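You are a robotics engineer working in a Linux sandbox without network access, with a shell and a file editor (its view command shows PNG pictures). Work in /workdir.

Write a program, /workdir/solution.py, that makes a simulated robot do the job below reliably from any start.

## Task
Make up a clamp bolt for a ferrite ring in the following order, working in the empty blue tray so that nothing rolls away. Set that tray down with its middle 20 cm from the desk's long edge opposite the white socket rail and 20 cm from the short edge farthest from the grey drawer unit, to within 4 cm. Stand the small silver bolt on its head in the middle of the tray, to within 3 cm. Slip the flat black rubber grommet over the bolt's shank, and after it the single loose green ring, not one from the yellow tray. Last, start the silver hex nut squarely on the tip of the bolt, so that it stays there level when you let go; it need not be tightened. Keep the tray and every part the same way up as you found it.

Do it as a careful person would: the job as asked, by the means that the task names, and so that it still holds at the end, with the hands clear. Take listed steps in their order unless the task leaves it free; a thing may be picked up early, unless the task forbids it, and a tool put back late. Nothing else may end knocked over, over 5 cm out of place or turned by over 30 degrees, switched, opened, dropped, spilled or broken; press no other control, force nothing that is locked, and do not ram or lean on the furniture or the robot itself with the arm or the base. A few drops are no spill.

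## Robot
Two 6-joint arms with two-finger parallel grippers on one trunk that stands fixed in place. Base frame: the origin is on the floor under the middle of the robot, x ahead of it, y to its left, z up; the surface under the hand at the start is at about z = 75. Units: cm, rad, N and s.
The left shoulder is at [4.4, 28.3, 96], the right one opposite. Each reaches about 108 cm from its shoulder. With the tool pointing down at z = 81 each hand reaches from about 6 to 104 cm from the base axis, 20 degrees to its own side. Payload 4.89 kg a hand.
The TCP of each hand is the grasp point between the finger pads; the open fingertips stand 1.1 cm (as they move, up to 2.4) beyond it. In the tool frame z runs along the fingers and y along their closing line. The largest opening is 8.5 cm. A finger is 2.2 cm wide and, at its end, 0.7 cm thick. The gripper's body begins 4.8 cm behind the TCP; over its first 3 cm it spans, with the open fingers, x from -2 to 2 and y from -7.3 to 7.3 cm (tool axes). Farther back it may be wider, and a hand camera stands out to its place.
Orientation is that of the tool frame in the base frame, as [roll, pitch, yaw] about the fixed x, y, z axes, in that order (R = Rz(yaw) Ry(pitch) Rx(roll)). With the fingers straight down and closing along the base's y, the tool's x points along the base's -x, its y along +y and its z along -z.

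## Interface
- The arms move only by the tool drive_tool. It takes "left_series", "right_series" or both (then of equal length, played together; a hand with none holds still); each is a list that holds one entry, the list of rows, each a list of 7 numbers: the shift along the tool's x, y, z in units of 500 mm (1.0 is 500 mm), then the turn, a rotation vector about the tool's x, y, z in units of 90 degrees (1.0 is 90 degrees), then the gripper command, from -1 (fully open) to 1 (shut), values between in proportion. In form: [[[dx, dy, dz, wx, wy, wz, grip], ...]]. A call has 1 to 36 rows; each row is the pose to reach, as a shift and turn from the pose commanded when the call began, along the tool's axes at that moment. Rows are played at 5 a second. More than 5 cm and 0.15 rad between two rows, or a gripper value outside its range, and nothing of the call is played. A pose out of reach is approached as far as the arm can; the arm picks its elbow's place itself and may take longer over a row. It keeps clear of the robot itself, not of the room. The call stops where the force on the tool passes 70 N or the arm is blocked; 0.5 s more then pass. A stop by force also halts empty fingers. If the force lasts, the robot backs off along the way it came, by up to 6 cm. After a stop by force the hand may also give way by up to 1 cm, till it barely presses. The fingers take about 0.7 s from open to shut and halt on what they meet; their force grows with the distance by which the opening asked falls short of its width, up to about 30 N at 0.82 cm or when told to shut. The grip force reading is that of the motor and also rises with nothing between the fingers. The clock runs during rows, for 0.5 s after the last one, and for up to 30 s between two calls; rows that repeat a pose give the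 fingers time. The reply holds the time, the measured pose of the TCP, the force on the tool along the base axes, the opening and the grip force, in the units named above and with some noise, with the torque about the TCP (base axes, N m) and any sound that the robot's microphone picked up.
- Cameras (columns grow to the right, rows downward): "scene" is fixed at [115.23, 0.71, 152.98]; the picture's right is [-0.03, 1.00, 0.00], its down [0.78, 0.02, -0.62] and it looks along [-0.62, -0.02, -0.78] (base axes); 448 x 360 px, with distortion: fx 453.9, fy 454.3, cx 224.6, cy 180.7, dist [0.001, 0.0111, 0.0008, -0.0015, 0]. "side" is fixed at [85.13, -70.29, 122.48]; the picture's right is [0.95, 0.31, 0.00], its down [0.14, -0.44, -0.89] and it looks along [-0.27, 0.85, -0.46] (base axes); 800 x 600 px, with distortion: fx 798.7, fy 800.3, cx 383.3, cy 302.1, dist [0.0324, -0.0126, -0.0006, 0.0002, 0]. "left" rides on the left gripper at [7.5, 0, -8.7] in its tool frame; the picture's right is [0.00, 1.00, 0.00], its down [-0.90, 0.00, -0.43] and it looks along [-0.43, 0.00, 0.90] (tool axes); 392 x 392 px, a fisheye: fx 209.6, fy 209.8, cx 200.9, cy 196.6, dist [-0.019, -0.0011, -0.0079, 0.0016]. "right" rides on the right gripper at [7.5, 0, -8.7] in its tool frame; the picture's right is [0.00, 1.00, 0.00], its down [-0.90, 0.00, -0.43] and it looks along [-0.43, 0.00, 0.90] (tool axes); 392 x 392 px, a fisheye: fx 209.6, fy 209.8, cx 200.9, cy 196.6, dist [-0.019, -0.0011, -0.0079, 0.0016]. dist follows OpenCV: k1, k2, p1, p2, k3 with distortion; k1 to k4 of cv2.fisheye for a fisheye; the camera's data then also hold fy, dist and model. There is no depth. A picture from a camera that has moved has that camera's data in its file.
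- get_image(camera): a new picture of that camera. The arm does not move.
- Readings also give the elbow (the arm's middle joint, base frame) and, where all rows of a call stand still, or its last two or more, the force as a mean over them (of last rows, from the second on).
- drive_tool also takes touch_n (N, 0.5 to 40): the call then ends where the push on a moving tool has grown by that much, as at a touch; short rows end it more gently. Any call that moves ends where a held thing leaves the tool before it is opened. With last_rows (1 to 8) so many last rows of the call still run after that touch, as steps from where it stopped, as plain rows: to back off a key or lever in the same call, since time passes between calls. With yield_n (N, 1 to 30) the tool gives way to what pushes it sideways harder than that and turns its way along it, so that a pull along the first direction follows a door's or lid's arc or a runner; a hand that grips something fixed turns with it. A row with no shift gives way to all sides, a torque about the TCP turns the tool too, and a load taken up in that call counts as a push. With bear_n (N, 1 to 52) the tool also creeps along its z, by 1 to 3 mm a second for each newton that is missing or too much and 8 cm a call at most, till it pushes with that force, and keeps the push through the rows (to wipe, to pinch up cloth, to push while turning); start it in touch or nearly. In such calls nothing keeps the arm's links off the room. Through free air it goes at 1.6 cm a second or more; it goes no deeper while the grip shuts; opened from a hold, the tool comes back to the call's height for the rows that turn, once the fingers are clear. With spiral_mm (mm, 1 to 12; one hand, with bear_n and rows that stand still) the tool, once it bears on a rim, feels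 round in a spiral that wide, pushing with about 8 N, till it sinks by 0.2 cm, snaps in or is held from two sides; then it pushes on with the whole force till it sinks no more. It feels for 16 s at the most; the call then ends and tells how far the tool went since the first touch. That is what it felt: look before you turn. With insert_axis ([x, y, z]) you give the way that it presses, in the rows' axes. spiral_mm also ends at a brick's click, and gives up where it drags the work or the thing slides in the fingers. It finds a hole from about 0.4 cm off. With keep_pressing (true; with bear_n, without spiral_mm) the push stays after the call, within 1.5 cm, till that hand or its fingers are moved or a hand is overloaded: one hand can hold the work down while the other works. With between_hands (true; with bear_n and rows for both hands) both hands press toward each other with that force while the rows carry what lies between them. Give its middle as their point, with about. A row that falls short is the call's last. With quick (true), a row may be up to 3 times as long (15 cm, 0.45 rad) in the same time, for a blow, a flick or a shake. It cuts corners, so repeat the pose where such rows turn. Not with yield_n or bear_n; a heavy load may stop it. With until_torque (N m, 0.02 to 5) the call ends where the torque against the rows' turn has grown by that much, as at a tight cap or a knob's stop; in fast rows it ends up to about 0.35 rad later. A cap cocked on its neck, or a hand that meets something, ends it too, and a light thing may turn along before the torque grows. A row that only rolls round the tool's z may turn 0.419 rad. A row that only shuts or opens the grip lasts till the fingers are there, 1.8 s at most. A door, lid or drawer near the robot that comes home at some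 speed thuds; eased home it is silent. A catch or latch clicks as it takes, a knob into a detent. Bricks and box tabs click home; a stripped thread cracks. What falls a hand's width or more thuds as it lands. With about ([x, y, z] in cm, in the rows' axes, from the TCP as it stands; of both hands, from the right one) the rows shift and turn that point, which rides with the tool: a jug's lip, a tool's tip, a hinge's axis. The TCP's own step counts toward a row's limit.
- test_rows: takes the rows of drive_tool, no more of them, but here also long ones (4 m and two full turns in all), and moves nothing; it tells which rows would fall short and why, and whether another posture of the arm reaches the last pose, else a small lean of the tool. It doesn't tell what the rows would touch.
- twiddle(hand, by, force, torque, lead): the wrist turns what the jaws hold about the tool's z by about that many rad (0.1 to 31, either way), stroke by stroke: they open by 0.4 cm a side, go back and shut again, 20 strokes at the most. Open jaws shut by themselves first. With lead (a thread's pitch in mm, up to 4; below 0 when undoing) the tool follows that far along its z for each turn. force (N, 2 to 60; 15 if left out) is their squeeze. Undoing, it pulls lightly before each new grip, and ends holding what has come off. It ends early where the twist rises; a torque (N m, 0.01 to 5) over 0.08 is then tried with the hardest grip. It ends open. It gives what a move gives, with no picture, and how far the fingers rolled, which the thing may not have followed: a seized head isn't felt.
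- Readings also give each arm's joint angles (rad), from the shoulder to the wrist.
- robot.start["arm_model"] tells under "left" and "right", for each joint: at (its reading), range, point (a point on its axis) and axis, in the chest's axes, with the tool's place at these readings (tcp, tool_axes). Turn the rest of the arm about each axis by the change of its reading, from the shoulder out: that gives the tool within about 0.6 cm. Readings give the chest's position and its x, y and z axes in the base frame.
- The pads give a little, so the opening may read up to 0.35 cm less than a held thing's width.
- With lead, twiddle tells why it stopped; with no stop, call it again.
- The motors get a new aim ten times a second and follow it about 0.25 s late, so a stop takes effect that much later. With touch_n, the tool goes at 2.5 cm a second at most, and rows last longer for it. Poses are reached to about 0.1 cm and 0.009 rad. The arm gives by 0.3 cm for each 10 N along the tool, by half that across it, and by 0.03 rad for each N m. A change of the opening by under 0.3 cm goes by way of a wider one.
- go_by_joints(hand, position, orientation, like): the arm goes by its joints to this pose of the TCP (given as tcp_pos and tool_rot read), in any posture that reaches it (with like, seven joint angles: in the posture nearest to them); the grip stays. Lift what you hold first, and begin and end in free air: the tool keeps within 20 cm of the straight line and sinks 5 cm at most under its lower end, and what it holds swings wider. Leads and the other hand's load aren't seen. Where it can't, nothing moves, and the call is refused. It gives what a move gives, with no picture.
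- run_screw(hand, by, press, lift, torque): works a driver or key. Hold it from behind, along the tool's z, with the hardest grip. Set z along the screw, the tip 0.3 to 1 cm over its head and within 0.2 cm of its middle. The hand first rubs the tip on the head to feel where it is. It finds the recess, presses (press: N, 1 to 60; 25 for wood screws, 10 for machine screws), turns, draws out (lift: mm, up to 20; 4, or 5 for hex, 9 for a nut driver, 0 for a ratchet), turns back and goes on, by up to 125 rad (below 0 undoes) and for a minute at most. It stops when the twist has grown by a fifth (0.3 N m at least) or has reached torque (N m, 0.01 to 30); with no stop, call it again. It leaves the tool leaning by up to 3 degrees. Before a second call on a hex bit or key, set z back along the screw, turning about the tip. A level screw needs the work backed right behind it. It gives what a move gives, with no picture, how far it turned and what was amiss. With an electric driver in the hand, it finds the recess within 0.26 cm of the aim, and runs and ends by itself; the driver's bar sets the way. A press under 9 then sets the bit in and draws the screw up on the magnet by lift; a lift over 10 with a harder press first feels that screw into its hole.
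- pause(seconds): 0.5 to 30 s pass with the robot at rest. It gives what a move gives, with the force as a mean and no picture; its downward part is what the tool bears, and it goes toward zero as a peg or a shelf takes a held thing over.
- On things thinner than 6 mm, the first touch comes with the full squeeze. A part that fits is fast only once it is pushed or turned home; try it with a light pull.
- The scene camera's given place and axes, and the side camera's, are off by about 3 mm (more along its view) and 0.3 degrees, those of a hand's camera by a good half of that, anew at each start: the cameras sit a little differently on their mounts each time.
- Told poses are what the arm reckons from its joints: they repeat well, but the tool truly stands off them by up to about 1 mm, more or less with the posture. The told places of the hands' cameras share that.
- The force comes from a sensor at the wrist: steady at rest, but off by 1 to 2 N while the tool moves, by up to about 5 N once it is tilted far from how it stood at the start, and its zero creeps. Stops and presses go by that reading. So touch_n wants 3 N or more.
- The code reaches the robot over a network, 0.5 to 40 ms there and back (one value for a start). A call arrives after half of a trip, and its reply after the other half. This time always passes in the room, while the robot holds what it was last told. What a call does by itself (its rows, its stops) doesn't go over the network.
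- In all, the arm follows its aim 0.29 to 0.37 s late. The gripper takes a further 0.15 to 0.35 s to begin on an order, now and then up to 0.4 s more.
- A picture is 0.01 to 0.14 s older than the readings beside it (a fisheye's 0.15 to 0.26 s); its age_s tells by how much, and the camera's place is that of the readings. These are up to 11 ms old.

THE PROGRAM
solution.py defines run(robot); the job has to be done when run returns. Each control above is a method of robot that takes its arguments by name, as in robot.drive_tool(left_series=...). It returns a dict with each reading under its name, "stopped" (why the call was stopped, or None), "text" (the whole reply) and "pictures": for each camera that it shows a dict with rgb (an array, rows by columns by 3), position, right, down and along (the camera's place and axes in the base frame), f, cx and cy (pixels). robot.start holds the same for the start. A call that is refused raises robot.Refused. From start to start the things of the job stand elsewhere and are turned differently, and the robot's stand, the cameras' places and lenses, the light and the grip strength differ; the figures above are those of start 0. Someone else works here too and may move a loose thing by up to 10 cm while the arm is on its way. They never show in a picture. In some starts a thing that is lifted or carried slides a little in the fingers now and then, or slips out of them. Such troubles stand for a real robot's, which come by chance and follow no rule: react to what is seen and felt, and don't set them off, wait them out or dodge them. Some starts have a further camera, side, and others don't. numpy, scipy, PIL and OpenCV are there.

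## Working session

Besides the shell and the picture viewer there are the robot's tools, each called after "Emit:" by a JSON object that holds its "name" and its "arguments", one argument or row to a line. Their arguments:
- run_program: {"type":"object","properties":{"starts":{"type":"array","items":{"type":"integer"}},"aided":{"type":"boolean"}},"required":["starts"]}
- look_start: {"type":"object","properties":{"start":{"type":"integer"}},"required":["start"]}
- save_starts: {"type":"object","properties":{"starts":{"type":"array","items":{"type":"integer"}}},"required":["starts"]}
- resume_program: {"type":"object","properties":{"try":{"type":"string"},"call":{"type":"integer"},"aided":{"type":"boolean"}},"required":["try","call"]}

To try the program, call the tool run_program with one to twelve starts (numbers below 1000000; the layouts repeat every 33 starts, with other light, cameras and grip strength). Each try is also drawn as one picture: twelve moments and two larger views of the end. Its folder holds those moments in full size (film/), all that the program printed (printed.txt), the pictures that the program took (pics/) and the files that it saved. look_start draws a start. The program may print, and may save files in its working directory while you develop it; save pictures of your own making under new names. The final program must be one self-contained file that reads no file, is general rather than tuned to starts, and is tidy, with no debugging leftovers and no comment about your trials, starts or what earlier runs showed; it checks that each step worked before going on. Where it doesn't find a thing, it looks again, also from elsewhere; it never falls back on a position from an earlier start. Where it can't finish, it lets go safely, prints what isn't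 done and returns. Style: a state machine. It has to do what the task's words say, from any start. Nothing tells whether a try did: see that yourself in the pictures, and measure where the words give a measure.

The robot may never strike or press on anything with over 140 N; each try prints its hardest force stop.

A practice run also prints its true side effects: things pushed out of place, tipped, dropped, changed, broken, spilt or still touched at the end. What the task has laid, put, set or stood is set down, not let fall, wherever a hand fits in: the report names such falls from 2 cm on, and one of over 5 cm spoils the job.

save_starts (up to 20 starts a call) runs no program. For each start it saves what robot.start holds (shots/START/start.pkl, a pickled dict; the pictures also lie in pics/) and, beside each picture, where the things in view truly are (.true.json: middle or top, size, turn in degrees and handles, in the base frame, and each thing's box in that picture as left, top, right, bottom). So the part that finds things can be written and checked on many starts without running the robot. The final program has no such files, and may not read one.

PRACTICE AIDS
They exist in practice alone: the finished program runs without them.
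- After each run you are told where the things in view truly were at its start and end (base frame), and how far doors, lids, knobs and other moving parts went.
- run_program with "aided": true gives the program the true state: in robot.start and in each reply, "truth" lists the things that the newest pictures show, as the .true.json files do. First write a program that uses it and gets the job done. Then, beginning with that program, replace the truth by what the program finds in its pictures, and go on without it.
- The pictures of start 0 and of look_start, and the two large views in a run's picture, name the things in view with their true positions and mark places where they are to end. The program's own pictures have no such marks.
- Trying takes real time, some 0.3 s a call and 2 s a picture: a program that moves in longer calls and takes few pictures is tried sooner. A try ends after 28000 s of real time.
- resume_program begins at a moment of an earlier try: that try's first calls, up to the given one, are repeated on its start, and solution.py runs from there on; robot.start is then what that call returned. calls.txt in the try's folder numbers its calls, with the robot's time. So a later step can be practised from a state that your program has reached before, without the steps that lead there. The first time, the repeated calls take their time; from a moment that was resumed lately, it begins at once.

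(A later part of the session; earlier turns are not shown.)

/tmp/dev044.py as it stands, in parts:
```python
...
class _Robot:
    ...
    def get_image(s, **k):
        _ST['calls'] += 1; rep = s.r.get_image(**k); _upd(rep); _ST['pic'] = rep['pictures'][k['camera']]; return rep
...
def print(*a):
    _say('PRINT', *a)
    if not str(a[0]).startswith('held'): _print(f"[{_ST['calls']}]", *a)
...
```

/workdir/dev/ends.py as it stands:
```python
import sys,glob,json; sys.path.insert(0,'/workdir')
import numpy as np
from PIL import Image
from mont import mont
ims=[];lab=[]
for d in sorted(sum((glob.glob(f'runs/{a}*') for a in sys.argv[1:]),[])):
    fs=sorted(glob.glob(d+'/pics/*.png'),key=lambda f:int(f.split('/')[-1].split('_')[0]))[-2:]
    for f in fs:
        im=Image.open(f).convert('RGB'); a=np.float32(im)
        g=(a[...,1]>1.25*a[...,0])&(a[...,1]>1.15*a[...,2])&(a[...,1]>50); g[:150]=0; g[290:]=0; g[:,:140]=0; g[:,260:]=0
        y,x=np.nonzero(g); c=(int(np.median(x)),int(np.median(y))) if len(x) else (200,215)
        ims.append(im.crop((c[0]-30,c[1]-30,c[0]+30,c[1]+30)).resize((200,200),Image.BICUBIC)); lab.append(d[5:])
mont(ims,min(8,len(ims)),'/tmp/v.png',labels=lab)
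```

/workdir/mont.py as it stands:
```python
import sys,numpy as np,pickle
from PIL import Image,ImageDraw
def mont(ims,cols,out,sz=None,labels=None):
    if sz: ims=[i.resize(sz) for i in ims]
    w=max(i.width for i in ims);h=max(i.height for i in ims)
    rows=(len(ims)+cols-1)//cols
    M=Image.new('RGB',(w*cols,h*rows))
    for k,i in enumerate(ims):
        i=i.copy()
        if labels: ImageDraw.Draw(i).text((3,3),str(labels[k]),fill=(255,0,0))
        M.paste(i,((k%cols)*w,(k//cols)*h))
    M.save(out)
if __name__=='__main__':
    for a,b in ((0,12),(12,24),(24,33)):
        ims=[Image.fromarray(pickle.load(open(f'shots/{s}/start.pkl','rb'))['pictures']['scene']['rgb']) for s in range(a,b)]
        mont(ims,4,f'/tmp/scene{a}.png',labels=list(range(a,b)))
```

Emit:
{"name": "run_program", "arguments": {
  "starts": [705,706,707,708,709,710,711,712,713,714,715,716]
}}

```text
start 705: the program ran to its end; ended at 883 s after 332 calls; force stops 0; side effects: none; picture: runs/062_start705/film.png
truly, at the start (base frame, cm): blue board tray middle [70.9, 21.4, 76.1], turned 161.0 degrees; desk top top [113.1, 21.2, 75.0], turned -135.0 degrees; M6 bolt middle [81.0, 9.1, 76.0], turned -59.0 degrees; blue board tray top [70.9, 21.4, 75.2], turned 161.0 degrees; rubber grommet middle [89.7, -11.5, 75.2], turned -88.0 degrees; green ferrite ring middle [75.3, 8.1, 75.5], turned 139.0 degrees; M6 nut middle [75.6, -20.4, 75.2], turned 137.0 degrees; green plug middle [76.5, -35.4, 75.3], turned -98.0 degrees; brass spacer middle [81.3, -4.9, 75.5], turned -135.0 degrees; transformer wire middle [78.5, -39.5, 75.3]; transformer wire middle [78.8, -39.5, 75.3]; driver dust cap middle [81.2, -37.3, 75.8], turned -43.0 degrees; driver board middle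 [83.8, -35.0, 76.0], turned 47.0 degrees; gate transformer board middle [76.8, -44.4, 76.4], turned 40.0 degrees; 4A gate lead plug middle [88.0, -31.8, 75.3], turned -155.0 degrees; blue plug middle [76.2, -48.8, 76.0], turned -131.0 degrees
truly, at the end (base frame, cm): blue board tray middle [57.1, -7.6, 76.1], turned 141.0 degrees; desk top top [113.1, 21.2, 75.0], turned -135.0 degrees; M6 bolt middle [56.9, -7.5, 76.2], turned -81.0 degrees; blue board tray top [57.1, -7.6, 75.2], turned 141.0 degrees; rubber grommet middle [56.9, -7.5, 75.9], turned -96.0 degrees; green ferrite ring middle [57.0, -7.5, 76.6], turned 99.0 degrees; M6 nut middle [56.9, -7.5, 77.5], turned -100.0 degrees; blue plug middle [76.2, -48.8, 76.0], turned -131.0 degrees; gate transformer board middle [76.8, -44.4, 76.4], turned 40.0 degrees; pulse rate knob middle [79.4, -49.9, 76.2], turned to 0.0 degrees (shut 0.0, open 270.0); pulse width knob middle [80.5, -51.0, 76.2], turned to 0.0 degrees (shut 0.0, open 270.0); green plug middle [76.5, -35.4, 75.3], turned -98.0 degrees; transformer wire middle [78.5, -39.5, 75.3]; transformer wire middle [78.8, -39.5, 75.3]; red pulse box middle [82.5, -49.2, 76.1], turned 45.0 degrees; feedback sense lead middle [82.7, -53.0, 75.5]
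truly, parts that move: pulse rate knob turns from 0 (shut) to 270 (open) degrees: 0 at the start, 0 to 0 on the way, 0 at the end; pulse width knob turns from 0 (shut) to 270 (open) degrees: 0 at the start, 0 to 0 on the way, 0 at the end; bench supply voltage knob turns from 0 (shut) to 270 (open) degrees: 0 at the start, 0 to 0 on the way, 0 at the end; bench supply current limit knob turns from 0 (shut) to 270 (open) degrees: 135 at the start, 135 to 135 on the way, 135 at the end; kit tester function knob turns from 0 (shut) to 270 (open) degrees: 0 at the start, 0 to 0 on the way, 0 at the end; bench supply power button slides from 0 (shut) to 2 (open) mm: -0 at the start, -0 to -0 on the way, -0 at the end; yellow-ringed fibre plug's bayonet sleeve turns from 90 (shut) to 0 (open) degrees: 0 at the start, 0 to 0 on the way, 0 at the end
ADD_GROMMET: the grommet is no longer where it was
START_NUT: the load slipped out of the fingers
START_NUT: the load slipped out of the fingers

start 706: the program ran to its end; ended at 853 s after 305 calls; force stops 0; side effects: none; picture: runs/062_start706/film.png
truly, at the start (base frame, cm): blue board tray middle [71.1, 13.4, 76.1], turned -9.0 degrees; desk top top [120.2, 21.2, 75.0], turned -135.0 degrees; M6 bolt middle [84.4, -0.8, 76.0], turned 49.0 degrees; blue board tray top [71.1, 13.4, 75.2], turned -9.0 degrees; rubber grommet middle [99.6, 21.9, 75.2], turned 176.0 degrees; green ferrite ring middle [83.4, 7.3, 75.5], turned -100.0 degrees; M6 nut middle [84.1, -12.2, 75.2], turned -92.0 degrees; green plug middle [83.6, -35.4, 75.3], turned -98.0 degrees; transformer wire middle [85.6, -39.5, 75.3]; transformer wire middle [85.9, -39.5, 75.3]; gate transformer board middle [83.8, -44.4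, 76.4], turned 40.0 degrees; driver dust cap middle [88.3, -37.3, 75.8], turned -43.0 degrees; driver board middle [90.8, -35.0, 76.0], turned 47.0 degrees; blue plug middle [83.3, -48.8, 76.0], turned -131.0 degrees; yellow plug middle [83.4, -48.9, 75.3], turned 48.0 degrees; pulse rate knob middle [86.5, -49.9, 76.2], turned to 0.0 degrees (shut 0.0, open 270.0)
truly, at the end (base frame, cm): blue board tray middle [63.3, -6.6, 76.1], turned 1.0 degrees; desk top top [120.2, 21.2, 75.0], turned -135.0 degrees; M6 bolt middle [63.1, -6.5, 76.2], turned 37.0 degrees; blue board tray top [63.3, -6.6, 75.2], turned 1.0 degrees; rubber grommet middle [63.1, -6.5, 75.9], turned -175.0 degrees; green ferrite ring middle [63.2, -6.4, 76.6], turned 71.0 degrees; M6 nut middle [63.1, -6.4, 77.5], turned -120.0 degrees; blue plug middle [83.3, -48.8, 76.0], turned -131.0 degrees; yellow plug middle [83.4, -48.9, 75.3], turned 48.0 degrees
truly, parts that move: pulse rate knob turns from 0 (shut) to 270 (open) degrees: 0 at the start, 0 to 0 on the way, 0 at the end; bench supply voltage knob turns from 0 (shut) to 270 (open) degrees: 0 at the start, 0 to 0 on the way, 0 at the end; bench supply current limit knob turns from 0 (shut) to 270 (open) degrees: 135 at the start, 135 to 135 on the way, 135 at the end; bench supply power button slides from 0 (shut) to 2 (open) mm: -0 at the start, -0 to -0 on the way, -0 at the end; kit tester function knob turns from 0 (shut) to 270 (open) degrees: 0 at the start, 0 to 0 on the way, 0 at the end; pulse width knob turns from 0 (shut) to 270 (open) degrees: 0 at the start, 0 to 0 on the way, 0 at the end
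ADD_RING: the ring did not come down onto its seat

start 707: the program ran to its end; ended at 595 s after 216 calls; force stops 0; side effects: none; picture: runs/062_start707/film.png
truly, at the start (base frame, cm): blue board tray middle [99.8, 11.3, 76.1], turned -125.0 degrees; desk top top [123.7, 17.7, 75.0], turned -135.0 degrees; M6 bolt middle [92.8, -18.9, 76.0], turned 101.0 degrees; blue board tray top [99.8, 11.3, 75.2], turned -125.0 degrees; rubber grommet middle [83.4, -2.2, 75.2], turned -103.0 degrees; green ferrite ring middle [88.4, -25.3, 75.5], turned -102.0 degrees; M6 nut middle [79.0, -19.1, 75.2], turned -63.0 degrees; brass spacer middle [91.9, -8.5, 75.5], turned -135.0 degrees; supply lead plug middle [101.5, -0.4, 75.3], turned -135.0 degrees
truly, at the end (base frame, cm): blue board tray middle [67.4, -10.9, 76.1], turned 161.0 degrees; desk top top [123.7, 17.7, 75.0], turned -135.0 degrees; M6 bolt middle [67.0, -10.9, 76.2], turned 108.0 degrees; blue board tray top [67.4, -10.9, 75.2], turned 161.0 degrees; rubber grommet middle [67.0, -10.9, 75.9], turned -147.0 degrees; green ferrite ring middle [67.1, -10.9, 76.6], turned -102.0 degrees; M6 nut middle [67.0, -10.9, 77.5], turned 9.0 degrees
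truly, parts that move: bench supply voltage knob turns from 0 (shut) to 270 (open) degrees: 0 at the start, 0 to 0 on the way, 0 at the end; bench supply current limit knob turns from 0 (shut) to 270 (open) degrees: 135 at the start, 135 to 135 on the way, 135 at the end; bench supply power button slides from 0 (shut) to 2 (open) mm: -0 at the start, -0 to -0 on the way, -0 at the end; pulse width knob turns from 0 (shut) to 270 (open) degrees: 0 at the start, 0 to 0 on the way, 0 at the end; pulse rate knob turns from 0 (shut) to 270 (open) degrees: 0 at the start, 0 to 0 on the way, 0 at the end
SET_TRAY: the load slipped out of the fingers

start 708: the program ran to its end; ended at 704 s after 274 calls; force stops 0; side effects: none; picture: runs/062_start708/film.png
truly, at the start (base frame, cm): blue board tray middle [76.9, 15.8, 76.1], turned 44.0 degrees; desk top top [123.7, 17.7, 75.0], turned -135.0 degrees; M6 bolt middle [69.9, 0.0, 76.0], turned -66.0 degrees; blue board tray top [76.9, 15.8, 75.2], turned 44.0 degrees; rubber grommet middle [87.8, -2.8, 75.2], turned -127.0 degrees; green ferrite ring middle [65.2, -27.1, 75.5], turned -95.0 degrees; M6 nut middle [82.2, -28.8, 75.2], turned -1.0 degrees; green plug middle [87.1, -38.9, 75.3], turned -98.0 degrees; brass spacer middle [88.0, -12.4, 75.5], turned -135.0 degrees; transformer wire middle [89.2, -43.1, 75.3]; transformer wire middle [89.4, -43.0, 75.3]; gate transformer board middle [87.4, -47.9, 76.4], turned 40.0 degrees; driver dust cap middle [91.8, -40.8, 75.8], turned -43.0 degrees; driver board middle [94.4, -38.5, 76.0], turned 47.0 degrees; blue plug middle [86.8, -52.3, 76.0], turned -131.0 degrees; 4A gate lead plug middle [98.6, -35.3, 75.3], turned -155.0 degrees
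truly, at the end (base frame, cm): blue board tray middle [67.4, -11.3, 76.1], turned -26.0 degrees; desk top top [123.7, 17.7, 75.0], turned -135.0 degrees; M6 bolt middle [67.4, -11.3, 76.2], turned -55.0 degrees; blue board tray top [67.4, -11.3, 75.2], turned -26.0 degrees; rubber grommet middle [67.4, -11.3, 75.9], turned -141.0 degrees; green ferrite ring middle [67.5, -11.2, 76.6], turned -84.0 degrees; M6 nut middle [67.4, -11.3, 77.5], turned -40.0 degrees
truly, parts that move: bench supply current limit knob turns from 0 (shut) to 270 (open) degrees: 135 at the start, 135 to 135 on the way, 135 at the end; bench supply voltage knob turns from 0 (shut) to 270 (open) degrees: 0 at the start, 0 to 0 on the way, 0 at the end; bench supply power button slides from 0 (shut) to 2 (open) mm: -0 at the start, -0 to -0 on the way, -0 at the end; pulse rate knob turns from 0 (shut) to 270 (open) degrees: 0 at the start, 0 to 0 on the way, 0 at the end; pulse width knob turns from 0 (shut) to 270 (open) degrees: 0 at the start, 0 to 0 on the way, 0 at the end

start 709: the program ran to its end; ended at 837 s after 322 calls; force stops 0; side effects: none; picture: runs/062_start709/film.png
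truly, at the start (base frame, cm): blue board tray middle [73.0, 17.1, 76.1], turned -101.0 degrees; M6 bolt middle [89.4, 27.0, 76.0], turned -75.0 degrees; blue board tray top [73.0, 17.1, 75.2], turned -101.0 degrees; rubber grommet middle [91.9, 3.5, 75.2], turned -175.0 degrees; green ferrite ring middle [90.9, -13.3, 75.5], turned 172.0 degrees; M6 nut middle [80.5, -22.8, 75.2], turned -27.0 degrees; green plug middle [87.1, -31.9, 75.3], turned -98.0 degrees; gate transformer board middle [87.4, -40.8, 76.4], turned 40.0 degrees; transformer wire middle [89.1, -36.0, 75.3]; transformer wire middle [89.4, -35.9, 75.3]; driver dust cap middle [91.8, -33.8, 75.8], turned -43.0 degrees; blue plug middle [86.8, -45.3, 76.0], turned -131.0 degrees; driver board middle [94.4, -31.5, 76.0], turned 47.0 degrees; red pulse box middle [93.1, -45.6, 76.1], turned 45.0 degrees; power bridge board middle [98.9, -37.0, 77.8], turned 45.0 degrees; 4A gate lead plug middle [98.6, -28.2, 75.3], turned -155.0 degrees
truly, at the end (base frame, cm): blue board tray middle [66.6, -3.2, 76.1], turned 179.0 degrees; desk top top [123.7, 24.8, 75.0], turned -135.0 degrees; M6 bolt middle [66.4, -3.1, 76.2], turned -63.0 degrees; blue board tray top [66.6, -3.2, 75.2], turned 179.0 degrees; rubber grommet middle [66.4, -3.1, 75.9], turned -147.0 degrees; green ferrite ring middle [66.5, -3.1, 76.6], turned -178.0 degrees; M6 nut middle [66.5, -3.1, 77.5], turned 40.0 degrees
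truly, parts that move: bench supply voltage knob turns from 0 (shut) to 270 (open) degrees: 0 at the start, 0 to 0 on the way, 0 at the end; bench supply current limit knob turns from 0 (shut) to 270 (open) degrees: 135 at the start, 135 to 135 on the way, 135 at the end; bench supply power button slides from 0 (shut) to 2 (open) mm: -0 at the start, -0 to -0 on the way, -0 at the end
START_NUT: the load slipped out of the fingers

start 710: the program ran to its end; ended at 996 s after 369 calls; force stops 0; side effects: none; picture: runs/062_start710/film.png
truly, at the start (base frame, cm): blue board tray middle [105.9, 30.3, 76.1], turned 41.0 degrees; desk top top [127.3, 21.2, 75.0], turned -135.0 degrees; M6 bolt middle [105.6, -9.3, 76.0], turned -50.0 degrees; blue board tray top [105.9, 30.3, 75.2], turned 41.0 degrees; rubber grommet middle [84.3, 14.8, 75.2], turned -17.0 degrees; green ferrite ring middle [89.6, 1.2, 75.5], turned -73.0 degrees; M6 nut middle [75.4, -35.1, 75.2], turned -16.0 degrees; green plug middle [90.6, -35.4, 75.3], turned -98.0 degrees; gate transformer board middle [90.9, -44.4, 76.4], turned 40.0 degrees; transformer wire middle [92.7, -39.5, 75.3]; transformer wire middle [92.9, -39.5, 75.3]; blue plug middle [90.3, -48.8, 76.0], turned -131.0 degrees; driver dust cap middle [95.3, -37.3, 75.8], turned -43.0 degrees; driver board middle [97.9, -35.0, 76.0], turned 47.0 degrees
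truly, at the end (base frame, cm): blue board tray middle [71.0, -7.7, 76.1], turned -28.0 degrees; desk top top [127.3, 21.2, 75.0], turned -135.0 degrees; M6 bolt middle [71.1, -7.7, 76.2], turned -63.0 degrees; blue board tray top [71.0, -7.7, 75.2], turned -28.0 degrees; rubber grommet middle [71.1, -7.8, 75.9], turned -32.0 degrees; green ferrite ring middle [71.1, -7.7, 76.6], turned -152.0 degrees; M6 nut middle [71.2, -7.7, 77.5], turned -20.0 degrees
truly, parts that move: bench supply voltage knob turns from 0 (shut) to 270 (open) degrees: 0 at the start, 0 to 0 on the way, 0 at the end; bench supply current limit knob turns from 0 (shut) to 270 (open) degrees: 135 at the start, 135 to 135 on the way, 135 at the end; bench supply power button slides from 0 (shut) to 2 (open) mm: -0 at the start, -0 to -0 on the way, -0 at the end; pulse rate knob turns from 0 (shut) to 270 (open) degrees: 0 at the start, 0 to 0 on the way, 0 at the end; pulse width knob turns from 0 (shut) to 270 (open) degrees: 0 at the start, 0 to 0 on the way, 0 at the end; kit tester function knob turns from 0 (shut) to 270 (open) degrees: 0 at the start, 0 to 0 on the way, 0 at the end
STAND_BOLT: the fingers did not get down beside the bolt
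STAND_BOLT: the fingers did not get down beside the bolt
STAND_BOLT: the load slipped out of the fingers
STAND_BOLT: the fingers did not get down beside the fallen bolt

start 711: the program ran to its end; ended at 626 s after 236 calls; force stops 0; side effects: none; picture: runs/062_start711/film.png
truly, at the start (base frame, cm): blue board tray middle [89.1, 18.4, 76.1], turned -121.0 degrees; desk top top [116.7, 17.7, 75.0], turned -135.0 degrees; M6 bolt middle [84.5, 5.7, 76.0], turned -39.0 degrees; blue board tray top [89.1, 18.4, 75.2], turned -121.0 degrees; rubber grommet middle [71.8, 6.0, 75.2], turned 122.0 degrees; green ferrite ring middle [61.0, 10.9, 75.5], turned 78.0 degrees; M6 nut middle [92.4, -12.8, 75.2], turned -107.0 degrees; green plug middle [80.0, -38.9, 75.3], turned -98.0 degrees; transformer wire middle [82.1, -43.1, 75.3]; transformer wire middle [82.3, -43.0, 75.3]; driver dust cap middle [84.7, -40.8, 75.8], turned -43.0 degrees; driver board middle [87.3, -38.5, 76.0], turned 47.0 degrees; brass spacer middle [83.5, -2.9, 75.5], turned -135.0 degrees; gate transformer board middle [80.3, -47.9, 76.4], turned 40.0 degrees; 4A gate lead plug middle [91.5, -35.3, 75.3], turned -155.0 degrees; blue plug middle [79.7, -52.4, 76.0], turned -131.0 degrees
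truly, at the end (base frame, cm): blue board tray middle [60.3, -10.5, 76.1], turned -151.0 degrees; desk top top [116.7, 17.7, 75.0], turned -135.0 degrees; M6 bolt middle [60.3, -10.6, 76.2], turned -63.0 degrees; blue board tray top [60.3, -10.5, 75.2], turned -151.0 degrees; rubber grommet middle [60.3, -10.6, 75.9], turned 90.0 degrees; green ferrite ring middle [60.4, -10.6, 76.6], turned 68.0 degrees; M6 nut middle [60.3, -10.7, 77.5], turned -160.0 degrees; blue plug middle [79.7, -52.4, 76.0], turned -131.0 degrees; gate transformer board middle [80.3, -47.9, 76.4], turned 40.0 degrees; pulse rate knob middle [82.9, -53.4, 76.2], turned to 0.0 degrees (shut 0.0, open 270.0); green plug middle [80.0, -38.9, 75.3], turned -98.0 degrees; transformer wire middle [82.1, -43.1, 75.3]; transformer wire middle [82.3, -43.0, 75.3]; pulse width knob middle [84.1, -54.6, 76.2], turned to 0.0 degrees (shut 0.0, open 270.0)
truly, parts that move: pulse rate knob turns from 0 (shut) to 270 (open) degrees: 0 at the start, 0 to 0 on the way, 0 at the end; pulse width knob turns from 0 (shut) to 270 (open) degrees: 0 at the start, 0 to 0 on the way, 0 at the end; bench supply voltage knob turns from 0 (shut) to 270 (open) degrees: 0 at the start, 0 to 0 on the way, 0 at the end; bench supply current limit knob turns from 0 (shut) to 270 (open) degrees: 135 at the start, 135 to 135 on the way, 135 at the end; bench supply power button slides from 0 (shut) to 2 (open) mm: -0 at the start, -0 to -0 on the way, -0 at the end; kit tester function knob turns from 0 (shut) to 270 (open) degrees: 0 at the start, 0 to 0 on the way, 0 at the end; yellow-ringed fibre plug's bayonet sleeve turns from 90 (shut) to 0 (open) degrees: 0 at the start, 0 to 0 on the way, 0 at the end

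start 712: the program ran to its end; ended at 737 s after 285 calls; force stops 0; side effects: none; picture: runs/062_start712/film.png
truly, at the start (base frame, cm): blue board tray middle [84.2, 16.6, 76.1], turned 170.0 degrees; desk top top [120.2, 21.2, 75.0], turned -135.0 degrees; M6 bolt middle [76.7, -23.0, 76.0], turned 36.0 degrees; blue board tray top [84.2, 16.6, 75.2], turned 170.0 degrees; rubber grommet middle [88.8, 29.0, 75.2], turned -178.0 degrees; green ferrite ring middle [68.9, -32.4, 75.5], turned -111.0 degrees; M6 nut middle [88.5, -15.3, 75.2], turned -62.0 degrees; gate transformer board middle [83.8, -44.4, 76.4], turned 40.0 degrees; green plug middle [83.6, -35.4, 75.3], turned -98.0 degrees; blue plug middle [83.3, -48.8, 76.0], turned -131.0 degrees; transformer wire middle [85.6, -39.5, 75.3]; transformer wire middle [85.9, -39.4, 75.3]; driver dust cap middle [88.3, -37.3, 75.8], turned -43.0 degrees; pulse rate knob middle [86.5, -49.9, 76.2], turned to 0.0 degrees (shut 0.0, open 270.0); pulse width knob middle [87.6, -51.0, 76.2], turned to 0.0 degrees (shut 0.0, open 270.0); red pulse box middle [89.5, -49.1, 76.1], turned 45.0 degrees
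truly, at the end (base frame, cm): blue board tray middle [63.3, -6.5, 76.1], turned -153.0 degrees; desk top top [120.2, 21.2, 75.0], turned -135.0 degrees; M6 bolt middle [63.4, -6.4, 76.2], turned 27.0 degrees; blue board tray top [63.3, -6.5, 75.2], turned -153.0 degrees; rubber grommet middle [63.4, -6.4, 75.9], turned -121.0 degrees; green ferrite ring middle [63.4, -6.4, 76.6], turned -92.0 degrees; M6 nut middle [63.4, -6.4, 77.5], turned 80.0 degrees; blue plug middle [83.3, -48.8, 76.0], turned -131.0 degrees
truly, parts that move: pulse rate knob turns from 0 (shut) to 270 (open) degrees: 0 at the start, 0 to 0 on the way, 0 at the end; pulse width knob turns from 0 (shut) to 270 (open) degrees: 0 at the start, 0 to 0 on the way, 0 at the end; bench supply voltage knob turns from 0 (shut) to 270 (open) degrees: 0 at the start, 0 to 0 on the way, 0 at the end; bench supply current limit knob turns from 0 (shut) to 270 (open) degrees: 135 at the start, 135 to 135 on the way, 135 at the end; bench supply power button slides from 0 (shut) to 2 (open) mm: -0 at the start, -0 to -0 on the way, -0 at the end; kit tester function knob turns from 0 (shut) to 270 (open) degrees: 0 at the start, 0 to 0 on the way, 0 at the end; yellow-ringed fibre plug's bayonet sleeve turns from 90 (shut) to 0 (open) degrees: 0 at the start, 0 to 0 on the way, 0 at the end
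SET_TRAY: the load slipped out of the fingers
START_NUT: the load slipped out of the fingers

start 713: the program ran to its end; ended at 664 s after 246 calls; force stops 0; side effects: none; picture: runs/062_start713/film.png
truly, at the start (base frame, cm): blue board tray middle [86.6, 30.9, 76.1], turned 63.0 degrees; M6 bolt middle [63.3, 10.4, 76.0], turned 95.0 degrees; blue board tray top [86.6, 30.9, 75.2], turned 63.0 degrees; rubber grommet middle [96.0, 20.2, 75.2], turned 135.0 degrees; green ferrite ring middle [76.9, 5.7, 75.5], turned -100.0 degrees; M6 nut middle [88.9, -29.9, 75.2], turned -83.0 degrees; brass spacer middle [83.8, -9.5, 75.5], turned -135.0 degrees
truly, at the end (base frame, cm): blue board tray middle [63.7, -7.1, 76.1], turned 3.0 degrees; M6 bolt middle [63.8, -7.4, 76.2], turned 80.0 degrees; blue board tray top [63.7, -7.1, 75.2], turned 3.0 degrees; rubber grommet middle [63.8, -7.5, 75.9], turned 158.0 degrees; green ferrite ring middle [63.9, -7.4, 76.6], turned -100.0 degrees; M6 nut middle [63.8, -7.5, 77.5], turned 20.0 degrees; blue plug middle [83.3, -48.8, 76.0], turned -131.0 degrees; yellow plug middle [83.4, -48.9, 75.3], turned 48.0 degrees
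truly, parts that move: bench supply voltage knob turns from 0 (shut) to 270 (open) degrees: 0 at the start, 0 to 0 on the way, 0 at the end; bench supply current limit knob turns from 0 (shut) to 270 (open) degrees: 135 at the start, 135 to 135 on the way, 135 at the end; bench supply power button slides from 0 (shut) to 2 (open) mm: -0 at the start, -0 to -0 on the way, -0 at the end; kit tester function knob turns from 0 (shut) to 270 (open) degrees: 0 at the start, 0 to 0 on the way, 0 at the end; yellow-ringed fibre plug's bayonet sleeve turns from 90 (shut) to 0 (open) degrees: 0 at the start, 0 to 0 on the way, 0 at the end
START_NUT: the nut is no longer where it was

start 714: the program ran to its end; ended at 732 s after 268 calls; force stops 0; side effects: none; picture: runs/062_start714/film.png
truly, at the start (base frame, cm): blue board tray middle [102.4, 32.5, 76.1], turned 8.0 degrees; desk top top [127.3, 21.2, 75.0], turned -135.0 degrees; M6 bolt middle [91.1, 21.8, 76.0], turned 119.0 degrees; blue board tray top [102.4, 32.5, 75.2], turned 8.0 degrees; rubber grommet middle [95.7, -4.2, 75.2], turned -172.0 degrees; green ferrite ring middle [88.2, -13.0, 75.5], turned 22.0 degrees; M6 nut middle [78.3, -28.8, 75.2], turned 145.0 degrees; green plug middle [90.6, -35.4, 75.3], turned -98.0 degrees; brass spacer middle [93.5, -6.9, 75.5], turned -135.0 degrees; driver board middle [97.9, -35.0, 76.0], turned 47.0 degrees; gate transformer board middle [90.9, -44.4, 76.4], turned 40.0 degrees; 4A gate lead plug middle [102.2, -31.8, 75.3], turned -155.0 degrees; 3A gate lead plug middle [103.4, -32.3, 75.3], turned -178.0 degrees; power bridge board middle [102.5, -40.6, 77.8], turned 45.0 degrees; 2A gate lead plug middle [105.0, -31.1,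 75.3], turned 7.0 degrees; number 4 gate lead middle [107.0, -23.5, 75.2]
truly, at the end (base frame, cm): blue board tray middle [70.7, -7.3, 76.1], turned -24.0 degrees; desk top top [127.3, 21.2, 75.0], turned -135.0 degrees; M6 bolt middle [70.5, -7.2, 76.2], turned 93.0 degrees; blue board tray top [70.7, -7.3, 75.2], turned -24.0 degrees; rubber grommet middle [70.5, -7.2, 75.9], turned 85.0 degrees; green ferrite ring middle [70.7, -7.2, 76.6], turned 22.0 degrees; M6 nut middle [70.6, -7.1, 77.5], turned -170.0 degrees
truly, parts that move: bench supply voltage knob turns from 0 (shut) to 270 (open) degrees: 0 at the start, 0 to 0 on the way, 0 at the end; bench supply current limit knob turns from 0 (shut) to 270 (open) degrees: 135 at the start, 135 to 135 on the way, 135 at the end; bench supply power button slides from 0 (shut) to 2 (open) mm: -0 at the start, -0 to -0 on the way, -0 at the end; kit tester function knob turns from 0 (shut) to 270 (open) degrees: 0 at the start, 0 to 0 on the way, 0 at the end; pulse rate knob turns from 0 (shut) to 270 (open) degrees: 0 at the start, 0 to 0 on the way, 0 at the end; pulse width knob turns from 0 (shut) to 270 (open) degrees: 0 at the start, 0 to 0 on the way, 0 at the end
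SET_TRAY: the tray is no longer where it was
ADD_GROMMET: the fingers closed on 0.84 cm, not on the grommet
ADD_GROMMET: the load slipped out of the fingers

start 715: the program ran to its end; ended at 626 s after 238 calls; force stops 0; side effects: none; picture: runs/062_start715/film.png
truly, at the start (base frame, cm): blue board tray middle [86.2, 28.5, 76.1], turned 132.0 degrees; desk top top [120.2, 21.2, 75.0], turned -135.0 degrees; M6 bolt middle [82.9, 18.4, 76.0], turned -131.0 degrees; blue board tray top [86.2, 28.5, 75.2], turned 132.0 degrees; rubber grommet middle [81.8, -0.4, 75.2], turned -74.0 degrees; green ferrite ring middle [74.2, 0.8, 75.5], turned -134.0 degrees; M6 nut middle [70.4, 2.1, 75.2], turned -101.0 degrees; green plug middle [83.6, -35.4, 75.3], turned -98.0 degrees; transformer wire middle [85.6, -39.5, 75.3]; transformer wire middle [85.9, -39.5, 75.3]; driver dust cap middle [88.3, -37.3, 75.8], turned -43.0 degrees; gate transformer board middle [83.8, -44.4, 76.4], turned 40.0 degrees; driver board middle [90.8, -35.0, 76.0], turned 47.0 degrees; 4A gate lead plug middle [95.1, -31.8, 75.3], turned -155.0 degrees; power bridge board middle [95.4, -40.6, 77.8], turned 45.0 degrees; 3A gate lead plug middle [96.4, -32.3, 75.3], turned -178.0 degrees
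truly, at the end (base frame, cm): blue board tray middle [63.0, -6.6, 76.1], turned 142.0 degrees; desk top top [120.2, 21.2, 75.0], turned -135.0 degrees; M6 bolt middle [63.0, -6.7, 76.2], turned -159.0 degrees; blue board tray top [63.0, -6.6, 75.2], turned 142.0 degrees; rubber grommet middle [63.0, -6.7, 75.9], turned -115.0 degrees; green ferrite ring middle [63.0, -6.7, 76.6], turned -144.0 degrees; M6 nut middle [63.0, -6.7, 77.5], turned -40.0 degrees
truly, parts that move: bench supply voltage knob turns from 0 (shut) to 270 (open) degrees: 0 at the start, 0 to 0 on the way, 0 at the end; bench supply current limit knob turns from 0 (shut) to 270 (open) degrees: 135 at the start, 135 to 135 on the way, 135 at the end; bench supply power button slides from 0 (shut) to 2 (open) mm: -0 at the start, -0 to -0 on the way, -0 at the end; kit tester function knob turns from 0 (shut) to 270 (open) degrees: 0 at the start, 0 to 0 on the way, 0 at the end

start 716: the program ran to its end; ended at 622 s after 247 calls; force stops 0; side effects: none; picture: runs/062_start716/film.png
truly, at the start (base frame, cm): blue board tray middle [80.0, 23.5, 76.1], turned 43.0 degrees; desk top top [113.1, 21.2, 75.0], turned -135.0 degrees; M6 bolt middle [75.7, -21.1, 76.0], turned -71.0 degrees; blue board tray top [80.0, 23.5, 75.2], turned 43.0 degrees; rubber grommet middle [89.2, 8.6, 75.2], turned -174.0 degrees; green ferrite ring middle [81.7, -21.6, 75.5], turned -90.0 degrees; M6 nut middle [44.1, -15.4, 75.2], turned -173.0 degrees; green plug middle [76.5, -35.4, 75.3], turned -98.0 degrees; brass spacer middle [78.7, -7.6, 75.5], turned -135.0 degrees; transformer wire middle [78.5, -39.5, 75.3]; transformer wire middle [78.8, -39.5, 75.3]; driver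 dust cap middle [81.2, -37.3, 75.8], turned -43.0 degrees; gate transformer board middle [76.8, -44.4, 76.4], turned 40.0 degrees; driver board middle [83.8, -35.0, 76.0], turned 47.0 degrees; blue plug middle [76.2, -48.8, 76.0], turned -131.0 degrees; 4A gate lead plug middle [88.0, -31.8, 75.3], turned -155.0 degrees
truly, at the end (base frame, cm): blue board tray middle [57.2, -7.8, 76.1], turned 4.0 degrees; desk top top [113.1, 21.2, 75.0], turned -135.0 degrees; M6 bolt middle [57.5, -7.5, 76.2], turned -56.0 degrees; blue board tray top [57.2, -7.8, 75.2], turned 4.0 degrees; rubber grommet middle [57.5, -7.5, 75.9], turned 158.0 degrees; green ferrite ring middle [57.5, -7.5, 76.6], turned -80.0 degrees; M6 nut middle [57.5, -7.5, 77.5], turned -100.0 degrees; blue plug middle [76.2, -48.8, 76.0], turned -131.0 degrees; gate transformer board middle [76.8, -44.4, 76.4], turned 40.0 degrees; pulse rate knob middle [79.4, -49.9, 76.2], turned to 0.0 degrees (shut 0.0, open 270.0); pulse width knob middle [80.5, -51.0, 76.2], turned to 0.0 degrees (shut 0.0, open 270.0); green plug middle [76.5, -35.4, 75.3], turned -98.0 degrees; transformer wire middle [78.5, -39.5, 75.3]; transformer wire middle [78.8, -39.5, 75.3]; red pulse box middle [82.5, -49.2, 76.1], turned 45.0 degrees; feedback sense lead middle [82.7, -53.0, 75.5]
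truly, parts that move: pulse rate knob turns from 0 (shut) to 270 (open) degrees: 0 at the start, 0 to 0 on the way, 0 at the end; pulse width knob turns from 0 (shut) to 270 (open) degrees: 0 at the start, 0 to 0 on the way, 0 at the end; bench supply voltage knob turns from 0 (shut) to 270 (open) degrees: 0 at the start, 0 to 0 on the way, 0 at the end; bench supply current limit knob turns from 0 (shut) to 270 (open) degrees: 135 at the start, 135 to 135 on the way, 135 at the end; kit tester function knob turns from 0 (shut) to 270 (open) degrees: 0 at the start, 0 to 0 on the way, 0 at the end; bench supply power button slides from 0 (shut) to 2 (open) mm: -0 at the start, -0 to -0 on the way, -0 at the end; yellow-ringed fibre plug's bayonet sleeve turns from 90 (shut) to 0 (open) degrees: 0 at the start, 0 to 0 on the way, 0 at the end
```

```bash
cd /workdir; export OMP_NUM_THREADS=1 OPENBLAS_NUM_THREADS=1; python dev/ends.py 062; python - <<'E'
import numpy as np
R={705:((113.1,21.2),(57.1,-7.6),(56.9,-7.5)),706:((120.2,21.2),(63.3,-6.6),(63.1,-6.5)),707:((123.7,17.7),(67.4,-10.9),(67.0,-10.9)),708:((123.7,17.7),(67.4,-11.3),(67.4,-11.3)),709:((123.7,24.8),(66.6,-3.2),(66.4,-3.1)),710:((127.3,21.2),(71.0,-7.7),(71.1,-7.7)),711:((116.7,17.7),(60.3,-10.5),(60.3,-10.6)),712:((120.2,21.2),(63.3,-6.5),(63.4,-6.4)),713:((120.2,21.2),(63.7,-7.1),(63.8,-7.4)),714:((127.3,21.2),(70.7,-7.3),(70.5,-7.2)),715:((120.2,21.2),(63.0,-6.6),(63.0,-6.7)),716:((113.1,21.2),(57.2,-7.8),(57.5,-7.5))}
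for s,(d,t,b) in R.items(): print(s,'tray off %.1f'%np.linalg.norm(np.add(d,(-56.57,-28.28))-t),'bolt off %.1f'%np.linalg.norm(np.subtract(t,b)))
E
for s in 705 709 712 714; do tail -4 runs/062_start$s/calls.txt | tr '\n' ';'; echo; done
cat > solution.py <<'E'
def run(robot):
    seen = {}
    for reply in (robot.start, *(robot.get_image(camera=c) for c in ("scene", "left", "right"))):
        for thing in reply.get("truth") or []:
            if thing["name"] in ("M6 bolt", "rubber grommet", "green ferrite ring", "M6 nut", "blue board tray") and "centre" in thing:
                seen[thing["name"]] = (thing["centre"], thing.get("tilt"))
    print(seen)
E
```

```text
705 tray off 0.8 bolt off 0.2
706 tray off 0.6 bolt off 0.2
707 tray off 0.4 bolt off 0.4
708 tray off 0.8 bolt off 0.0
709 tray off 0.6 bolt off 0.2
710 tray off 0.7 bolt off 0.1
711 tray off 0.2 bolt off 0.1
712 tray off 0.7 bolt off 0.1
713 tray off 0.1 bolt off 0.3
714 tray off 0.2 bolt off 0.2
715 tray off 0.8 bolt off 0.1
716 tray off 1.0 bolt off 0.4
329 869.7 s drive_tool;330 869.8 s get_image;331 876.5 s drive_tool;332 882.5 s drive_tool;
319 823.8 s drive_tool;320 823.8 s get_image;321 830.6 s drive_tool;322 836.9 s drive_tool;
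282 724.1 s drive_tool;283 724.1 s get_image;284 730.7 s drive_tool;285 736.8 s drive_tool;
265 719.3 s drive_tool;266 719.4 s get_image;267 726.0 s drive_tool;268 732.0 s drive_tool;
```

View /tmp/v.png

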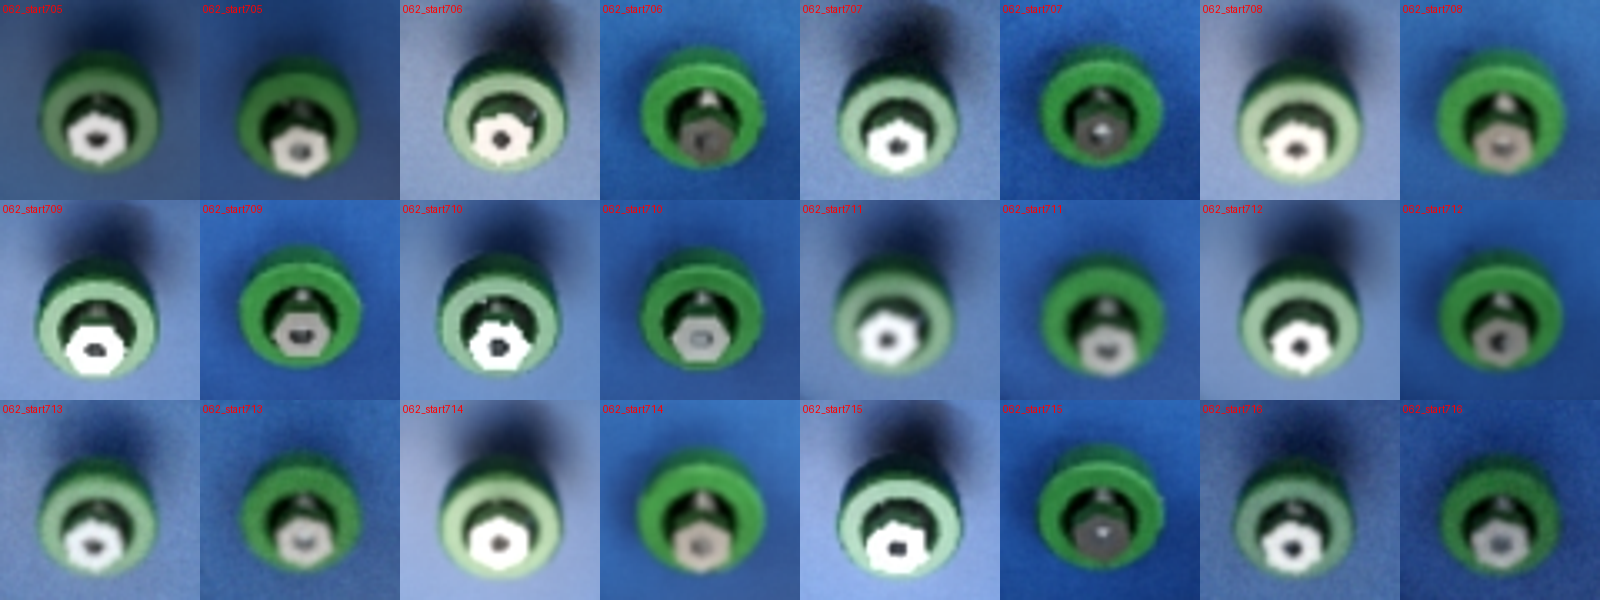

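Emit:
{"name": "resume_program", "arguments": {
  "try": "062_start714",
  "call": 266,
  "aided": true
}}

```text
start 714: the program ran to its end; ended at 719 s after 3 calls; force stops 0; side effects: none; picture: runs/063_start714/film.png
truly, at the start (base frame, cm): blue board tray middle [102.4, 32.5, 76.1], turned 8.0 degrees; desk top top [127.3, 21.2, 75.0], turned -135.0 degrees; M6 bolt middle [91.1, 21.8, 76.0], turned 119.0 degrees; blue board tray top [102.4, 32.5, 75.2], turned 8.0 degrees; rubber grommet middle [95.7, -4.2, 75.2], turned -172.0 degrees; green ferrite ring middle [88.2, -13.0, 75.5], turned 22.0 degrees; M6 nut middle [78.3, -28.8, 75.2], turned 145.0 degrees; green plug middle [90.6, -35.4, 75.3], turned -98.0 degrees; brass spacer middle [93.5, -6.9, 75.5], turned -135.0 degrees; driver board middle [97.9, -35.0, 76.0], turned 47.0 degrees; gate transformer board middle [90.9, -44.4, 76.4], turned 40.0 degrees; 4A gate lead plug middle [102.2, -31.8, 75.3], turned -155.0 degrees; 3A gate lead plug middle [103.4, -32.3, 75.3], turned -178.0 degrees; power bridge board middle [102.5, -40.6, 77.8], turned 45.0 degrees; 2A gate lead plug middle [105.0, -31.1, 75.3], turned 7.0 degrees; number 4 gate lead middle [107.0, -23.5, 75.2]
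truly, at the end (base frame, cm): blue board tray middle [70.7, -7.3, 76.1], turned -24.0 degrees; desk top top [127.3, 21.2, 75.0], turned -135.0 degrees; M6 bolt middle [70.5, -7.2, 76.2], turned 93.0 degrees; blue board tray top [70.7, -7.3, 75.2], turned -24.0 degrees; rubber grommet middle [70.5, -7.2, 75.9], turned 85.0 degrees; green ferrite ring middle [70.7, -7.2, 76.6], turned 22.0 degrees; M6 nut middle [70.6, -7.1, 77.5], turned -170.0 degrees; brass spacer middle [93.5, -6.9, 75.5], turned -135.0 degrees; green plug middle [90.6, -35.4, 75.3], turned -98.0 degrees; supply lead plug middle [105.0, 3.1, 75.3], turned -135.0 degrees; driver board middle [97.9, -35.0, 76.0], turned 47.0 degrees; driver power lead middle [107.0, -23.3, 75.2]; number 4 gate lead middle [107.0, -23.5, 75.2]; 4A gate lead plug middle [102.2, -31.8, 75.3], turned -155.0 degrees; number 2 gate lead middle [107.8, -24.2, 75.3]; 3A gate lead plug middle [103.4, -32.3, 75.3], turned -178.0 degrees
truly, parts that move: bench supply voltage knob turns from 0 (shut) to 270 (open) degrees: 0 at the start, 0 to 0 on the way, 0 at the end; bench supply current limit knob turns from 0 (shut) to 270 (open) degrees: 135 at the start, 135 to 135 on the way, 135 at the end; bench supply power button slides from 0 (shut) to 2 (open) mm: -0 at the start, -0 to -0 on the way, -0 at the end; kit tester function knob turns from 0 (shut) to 270 (open) degrees: 0 at the start, 0 to 0 on the way, 0 at the end
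{'blue board tray': ([70.7, -7.3, 76.1], 0), 'M6 bolt': ([70.5, -7.2, 76.2], 0), 'rubber grommet': ([70.5, -7.2, 75.9], 0), 'green ferrite ring': ([70.7, -7.2, 76.6], 0), 'M6 nut': ([70.6, -7.1, 77.5], 0)}
```

Emit:
{"name": "resume_program", "arguments": {
  "try": "062_start712",
  "call": 283,
  "aided": true
}}

```text
start 712: the program ran to its end; ended at 724 s after 3 calls; force stops 0; side effects: none; picture: runs/064_start712/film.png
truly, at the start (base frame, cm): blue board tray middle [84.2, 16.6, 76.1], turned 170.0 degrees; desk top top [120.2, 21.2, 75.0], turned -135.0 degrees; M6 bolt middle [76.7, -23.0, 76.0], turned 36.0 degrees; blue board tray top [84.2, 16.6, 75.2], turned 170.0 degrees; rubber grommet middle [88.8, 29.0, 75.2], turned -178.0 degrees; green ferrite ring middle [68.9, -32.4, 75.5], turned -111.0 degrees; M6 nut middle [88.5, -15.3, 75.2], turned -62.0 degrees; gate transformer board middle [83.8, -44.4, 76.4], turned 40.0 degrees; green plug middle [83.6, -35.4, 75.3], turned -98.0 degrees; blue plug middle [83.3, -48.8, 76.0], turned -131.0 degrees; transformer wire middle [85.6, -39.5, 75.3]; transformer wire middle [85.9, -39.4, 75.3]; driver dust cap middle [88.3, -37.3, 75.8], turned -43.0 degrees; pulse rate knob middle [86.5, -49.9, 76.2], turned to 0.0 degrees (shut 0.0, open 270.0); pulse width knob middle [87.6, -51.0, 76.2], turned to 0.0 degrees (shut 0.0, open 270.0); red pulse box middle [89.5, -49.1, 76.1], turned 45.0 degrees
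truly, at the end (base frame, cm): blue board tray middle [63.3, -6.5, 76.1], turned -153.0 degrees; desk top top [120.2, 21.2, 75.0], turned -135.0 degrees; M6 bolt middle [63.4, -6.4, 76.2], turned 27.0 degrees; blue board tray top [63.3, -6.5, 75.2], turned -153.0 degrees; rubber grommet middle [63.4, -6.4, 75.9], turned -121.0 degrees; green ferrite ring middle [63.4, -6.4, 76.6], turned -92.0 degrees; M6 nut middle [63.4, -6.4, 77.5], turned 80.0 degrees; brass spacer middle [84.9, -8.5, 75.5], turned -135.0 degrees; green plug middle [83.6, -35.4, 75.3], turned -98.0 degrees; supply lead plug middle [98.0, 3.2, 75.3], turned -135.0 degrees; driver board middle [90.9, -35.0, 76.0], turned 47.0 degrees; driver dust cap middle [88.3, -37.3, 75.8], turned -43.0 degrees; transformer wire middle [85.6, -39.5, 75.3]; transformer wire middle [85.9, -39.4, 75.3]; driver power lead middle [100.0, -23.3, 75.2]; number 4 gate lead middle [99.9, -23.5, 75.2]
truly, parts that move: pulse rate knob turns from 0 (shut) to 270 (open) degrees: 0 at the start, 0 to 0 on the way, 0 at the end; pulse width knob turns from 0 (shut) to 270 (open) degrees: 0 at the start, 0 to 0 on the way, 0 at the end; bench supply voltage knob turns from 0 (shut) to 270 (open) degrees: 0 at the start, 0 to 0 on the way, 0 at the end; bench supply current limit knob turns from 0 (shut) to 270 (open) degrees: 135 at the start, 135 to 135 on the way, 135 at the end; bench supply power button slides from 0 (shut) to 2 (open) mm: -0 at the start, -0 to -0 on the way, -0 at the end; kit tester function knob turns from 0 (shut) to 270 (open) degrees: 0 at the start, 0 to 0 on the way, 0 at the end; yellow-ringed fibre plug's bayonet sleeve turns from 90 (shut) to 0 (open) degrees: 0 at the start, 0 to 0 on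 the way, 0 at the end
{'blue board tray': ([63.3, -6.5, 76.1], 0), 'M6 bolt': ([63.4, -6.4, 76.2], 0), 'rubber grommet': ([63.4, -6.4, 75.9], 0), 'green ferrite ring': ([63.4, -6.4, 76.6], 0), 'M6 nut': ([63.4, -6.4, 77.5], 0)}
```

Emit:
{"name": "resume_program", "arguments": {
  "try": "062_start709",
  "call": 320,
  "aided": true
}}

```text
start 709: the program ran to its end; ended at 824 s after 3 calls; force stops 0; side effects: none; picture: runs/065_start709/film.png
truly, at the start (base frame, cm): blue board tray middle [73.0, 17.1, 76.1], turned -101.0 degrees; M6 bolt middle [89.4, 27.0, 76.0], turned -75.0 degrees; blue board tray top [73.0, 17.1, 75.2], turned -101.0 degrees; rubber grommet middle [91.9, 3.5, 75.2], turned -175.0 degrees; green ferrite ring middle [90.9, -13.3, 75.5], turned 172.0 degrees; M6 nut middle [80.5, -22.8, 75.2], turned -27.0 degrees; green plug middle [87.1, -31.9, 75.3], turned -98.0 degrees; gate transformer board middle [87.4, -40.8, 76.4], turned 40.0 degrees; transformer wire middle [89.1, -36.0, 75.3]; transformer wire middle [89.4, -35.9, 75.3]; driver dust cap middle [91.8, -33.8, 75.8], turned -43.0 degrees; blue plug middle [86.8, -45.3, 76.0], turned -131.0 degrees; driver board middle [94.4, -31.5, 76.0], turned 47.0 degrees; red pulse box middle [93.1, -45.6, 76.1], turned 45.0 degrees; power bridge board middle [98.9, -37.0, 77.8], turned 45.0 degrees; 4A gate lead plug middle [98.6, -28.2, 75.3], turned -155.0 degrees
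truly, at the end (base frame, cm): blue board tray middle [66.6, -3.2, 76.1], turned 179.0 degrees; M6 bolt middle [66.4, -3.1, 76.2], turned -63.0 degrees; blue board tray top [66.6, -3.2, 75.2], turned 179.0 degrees; rubber grommet middle [66.4, -3.1, 75.9], turned -147.0 degrees; green ferrite ring middle [66.5, -3.1, 76.6], turned -178.0 degrees; M6 nut middle [66.5, -3.1, 77.5], turned 40.0 degrees; brass spacer middle [90.9, -2.5, 75.5], turned -135.0 degrees; green plug middle [87.1, -31.9, 75.3], turned -98.0 degrees; supply lead plug middle [101.5, 6.7, 75.3], turned -135.0 degrees; driver board middle [94.4, -31.5, 76.0], turned 47.0 degrees; driver dust cap middle [91.8, -33.8, 75.8], turned -43.0 degrees; transformer wire middle [89.1, -36.0, 75.3]; transformer wire middle [89.4, -35.9, 75.3]; driver power lead middle [103.5, -19.7, 75.2]; number 4 gate lead middle [103.4, -20.0, 75.2]; 4A gate lead plug middle [98.6, -28.2, 75.3], turned -155.0 degrees
truly, parts that move: bench supply voltage knob turns from 0 (shut) to 270 (open) degrees: 0 at the start, 0 to 0 on the way, 0 at the end; bench supply current limit knob turns from 0 (shut) to 270 (open) degrees: 135 at the start, 135 to 135 on the way, 135 at the end; bench supply power button slides from 0 (shut) to 2 (open) mm: -0 at the start, -0 to -0 on the way, -0 at the end
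{'blue board tray': ([66.6, -3.2, 76.1], 0), 'M6 bolt': ([66.4, -3.1, 76.2], 0), 'rubber grommet': ([66.4, -3.1, 75.9], 0), 'green ferrite ring': ([66.5, -3.1, 76.6], 0), 'M6 nut': ([66.5, -3.1, 77.5], 0)}
```

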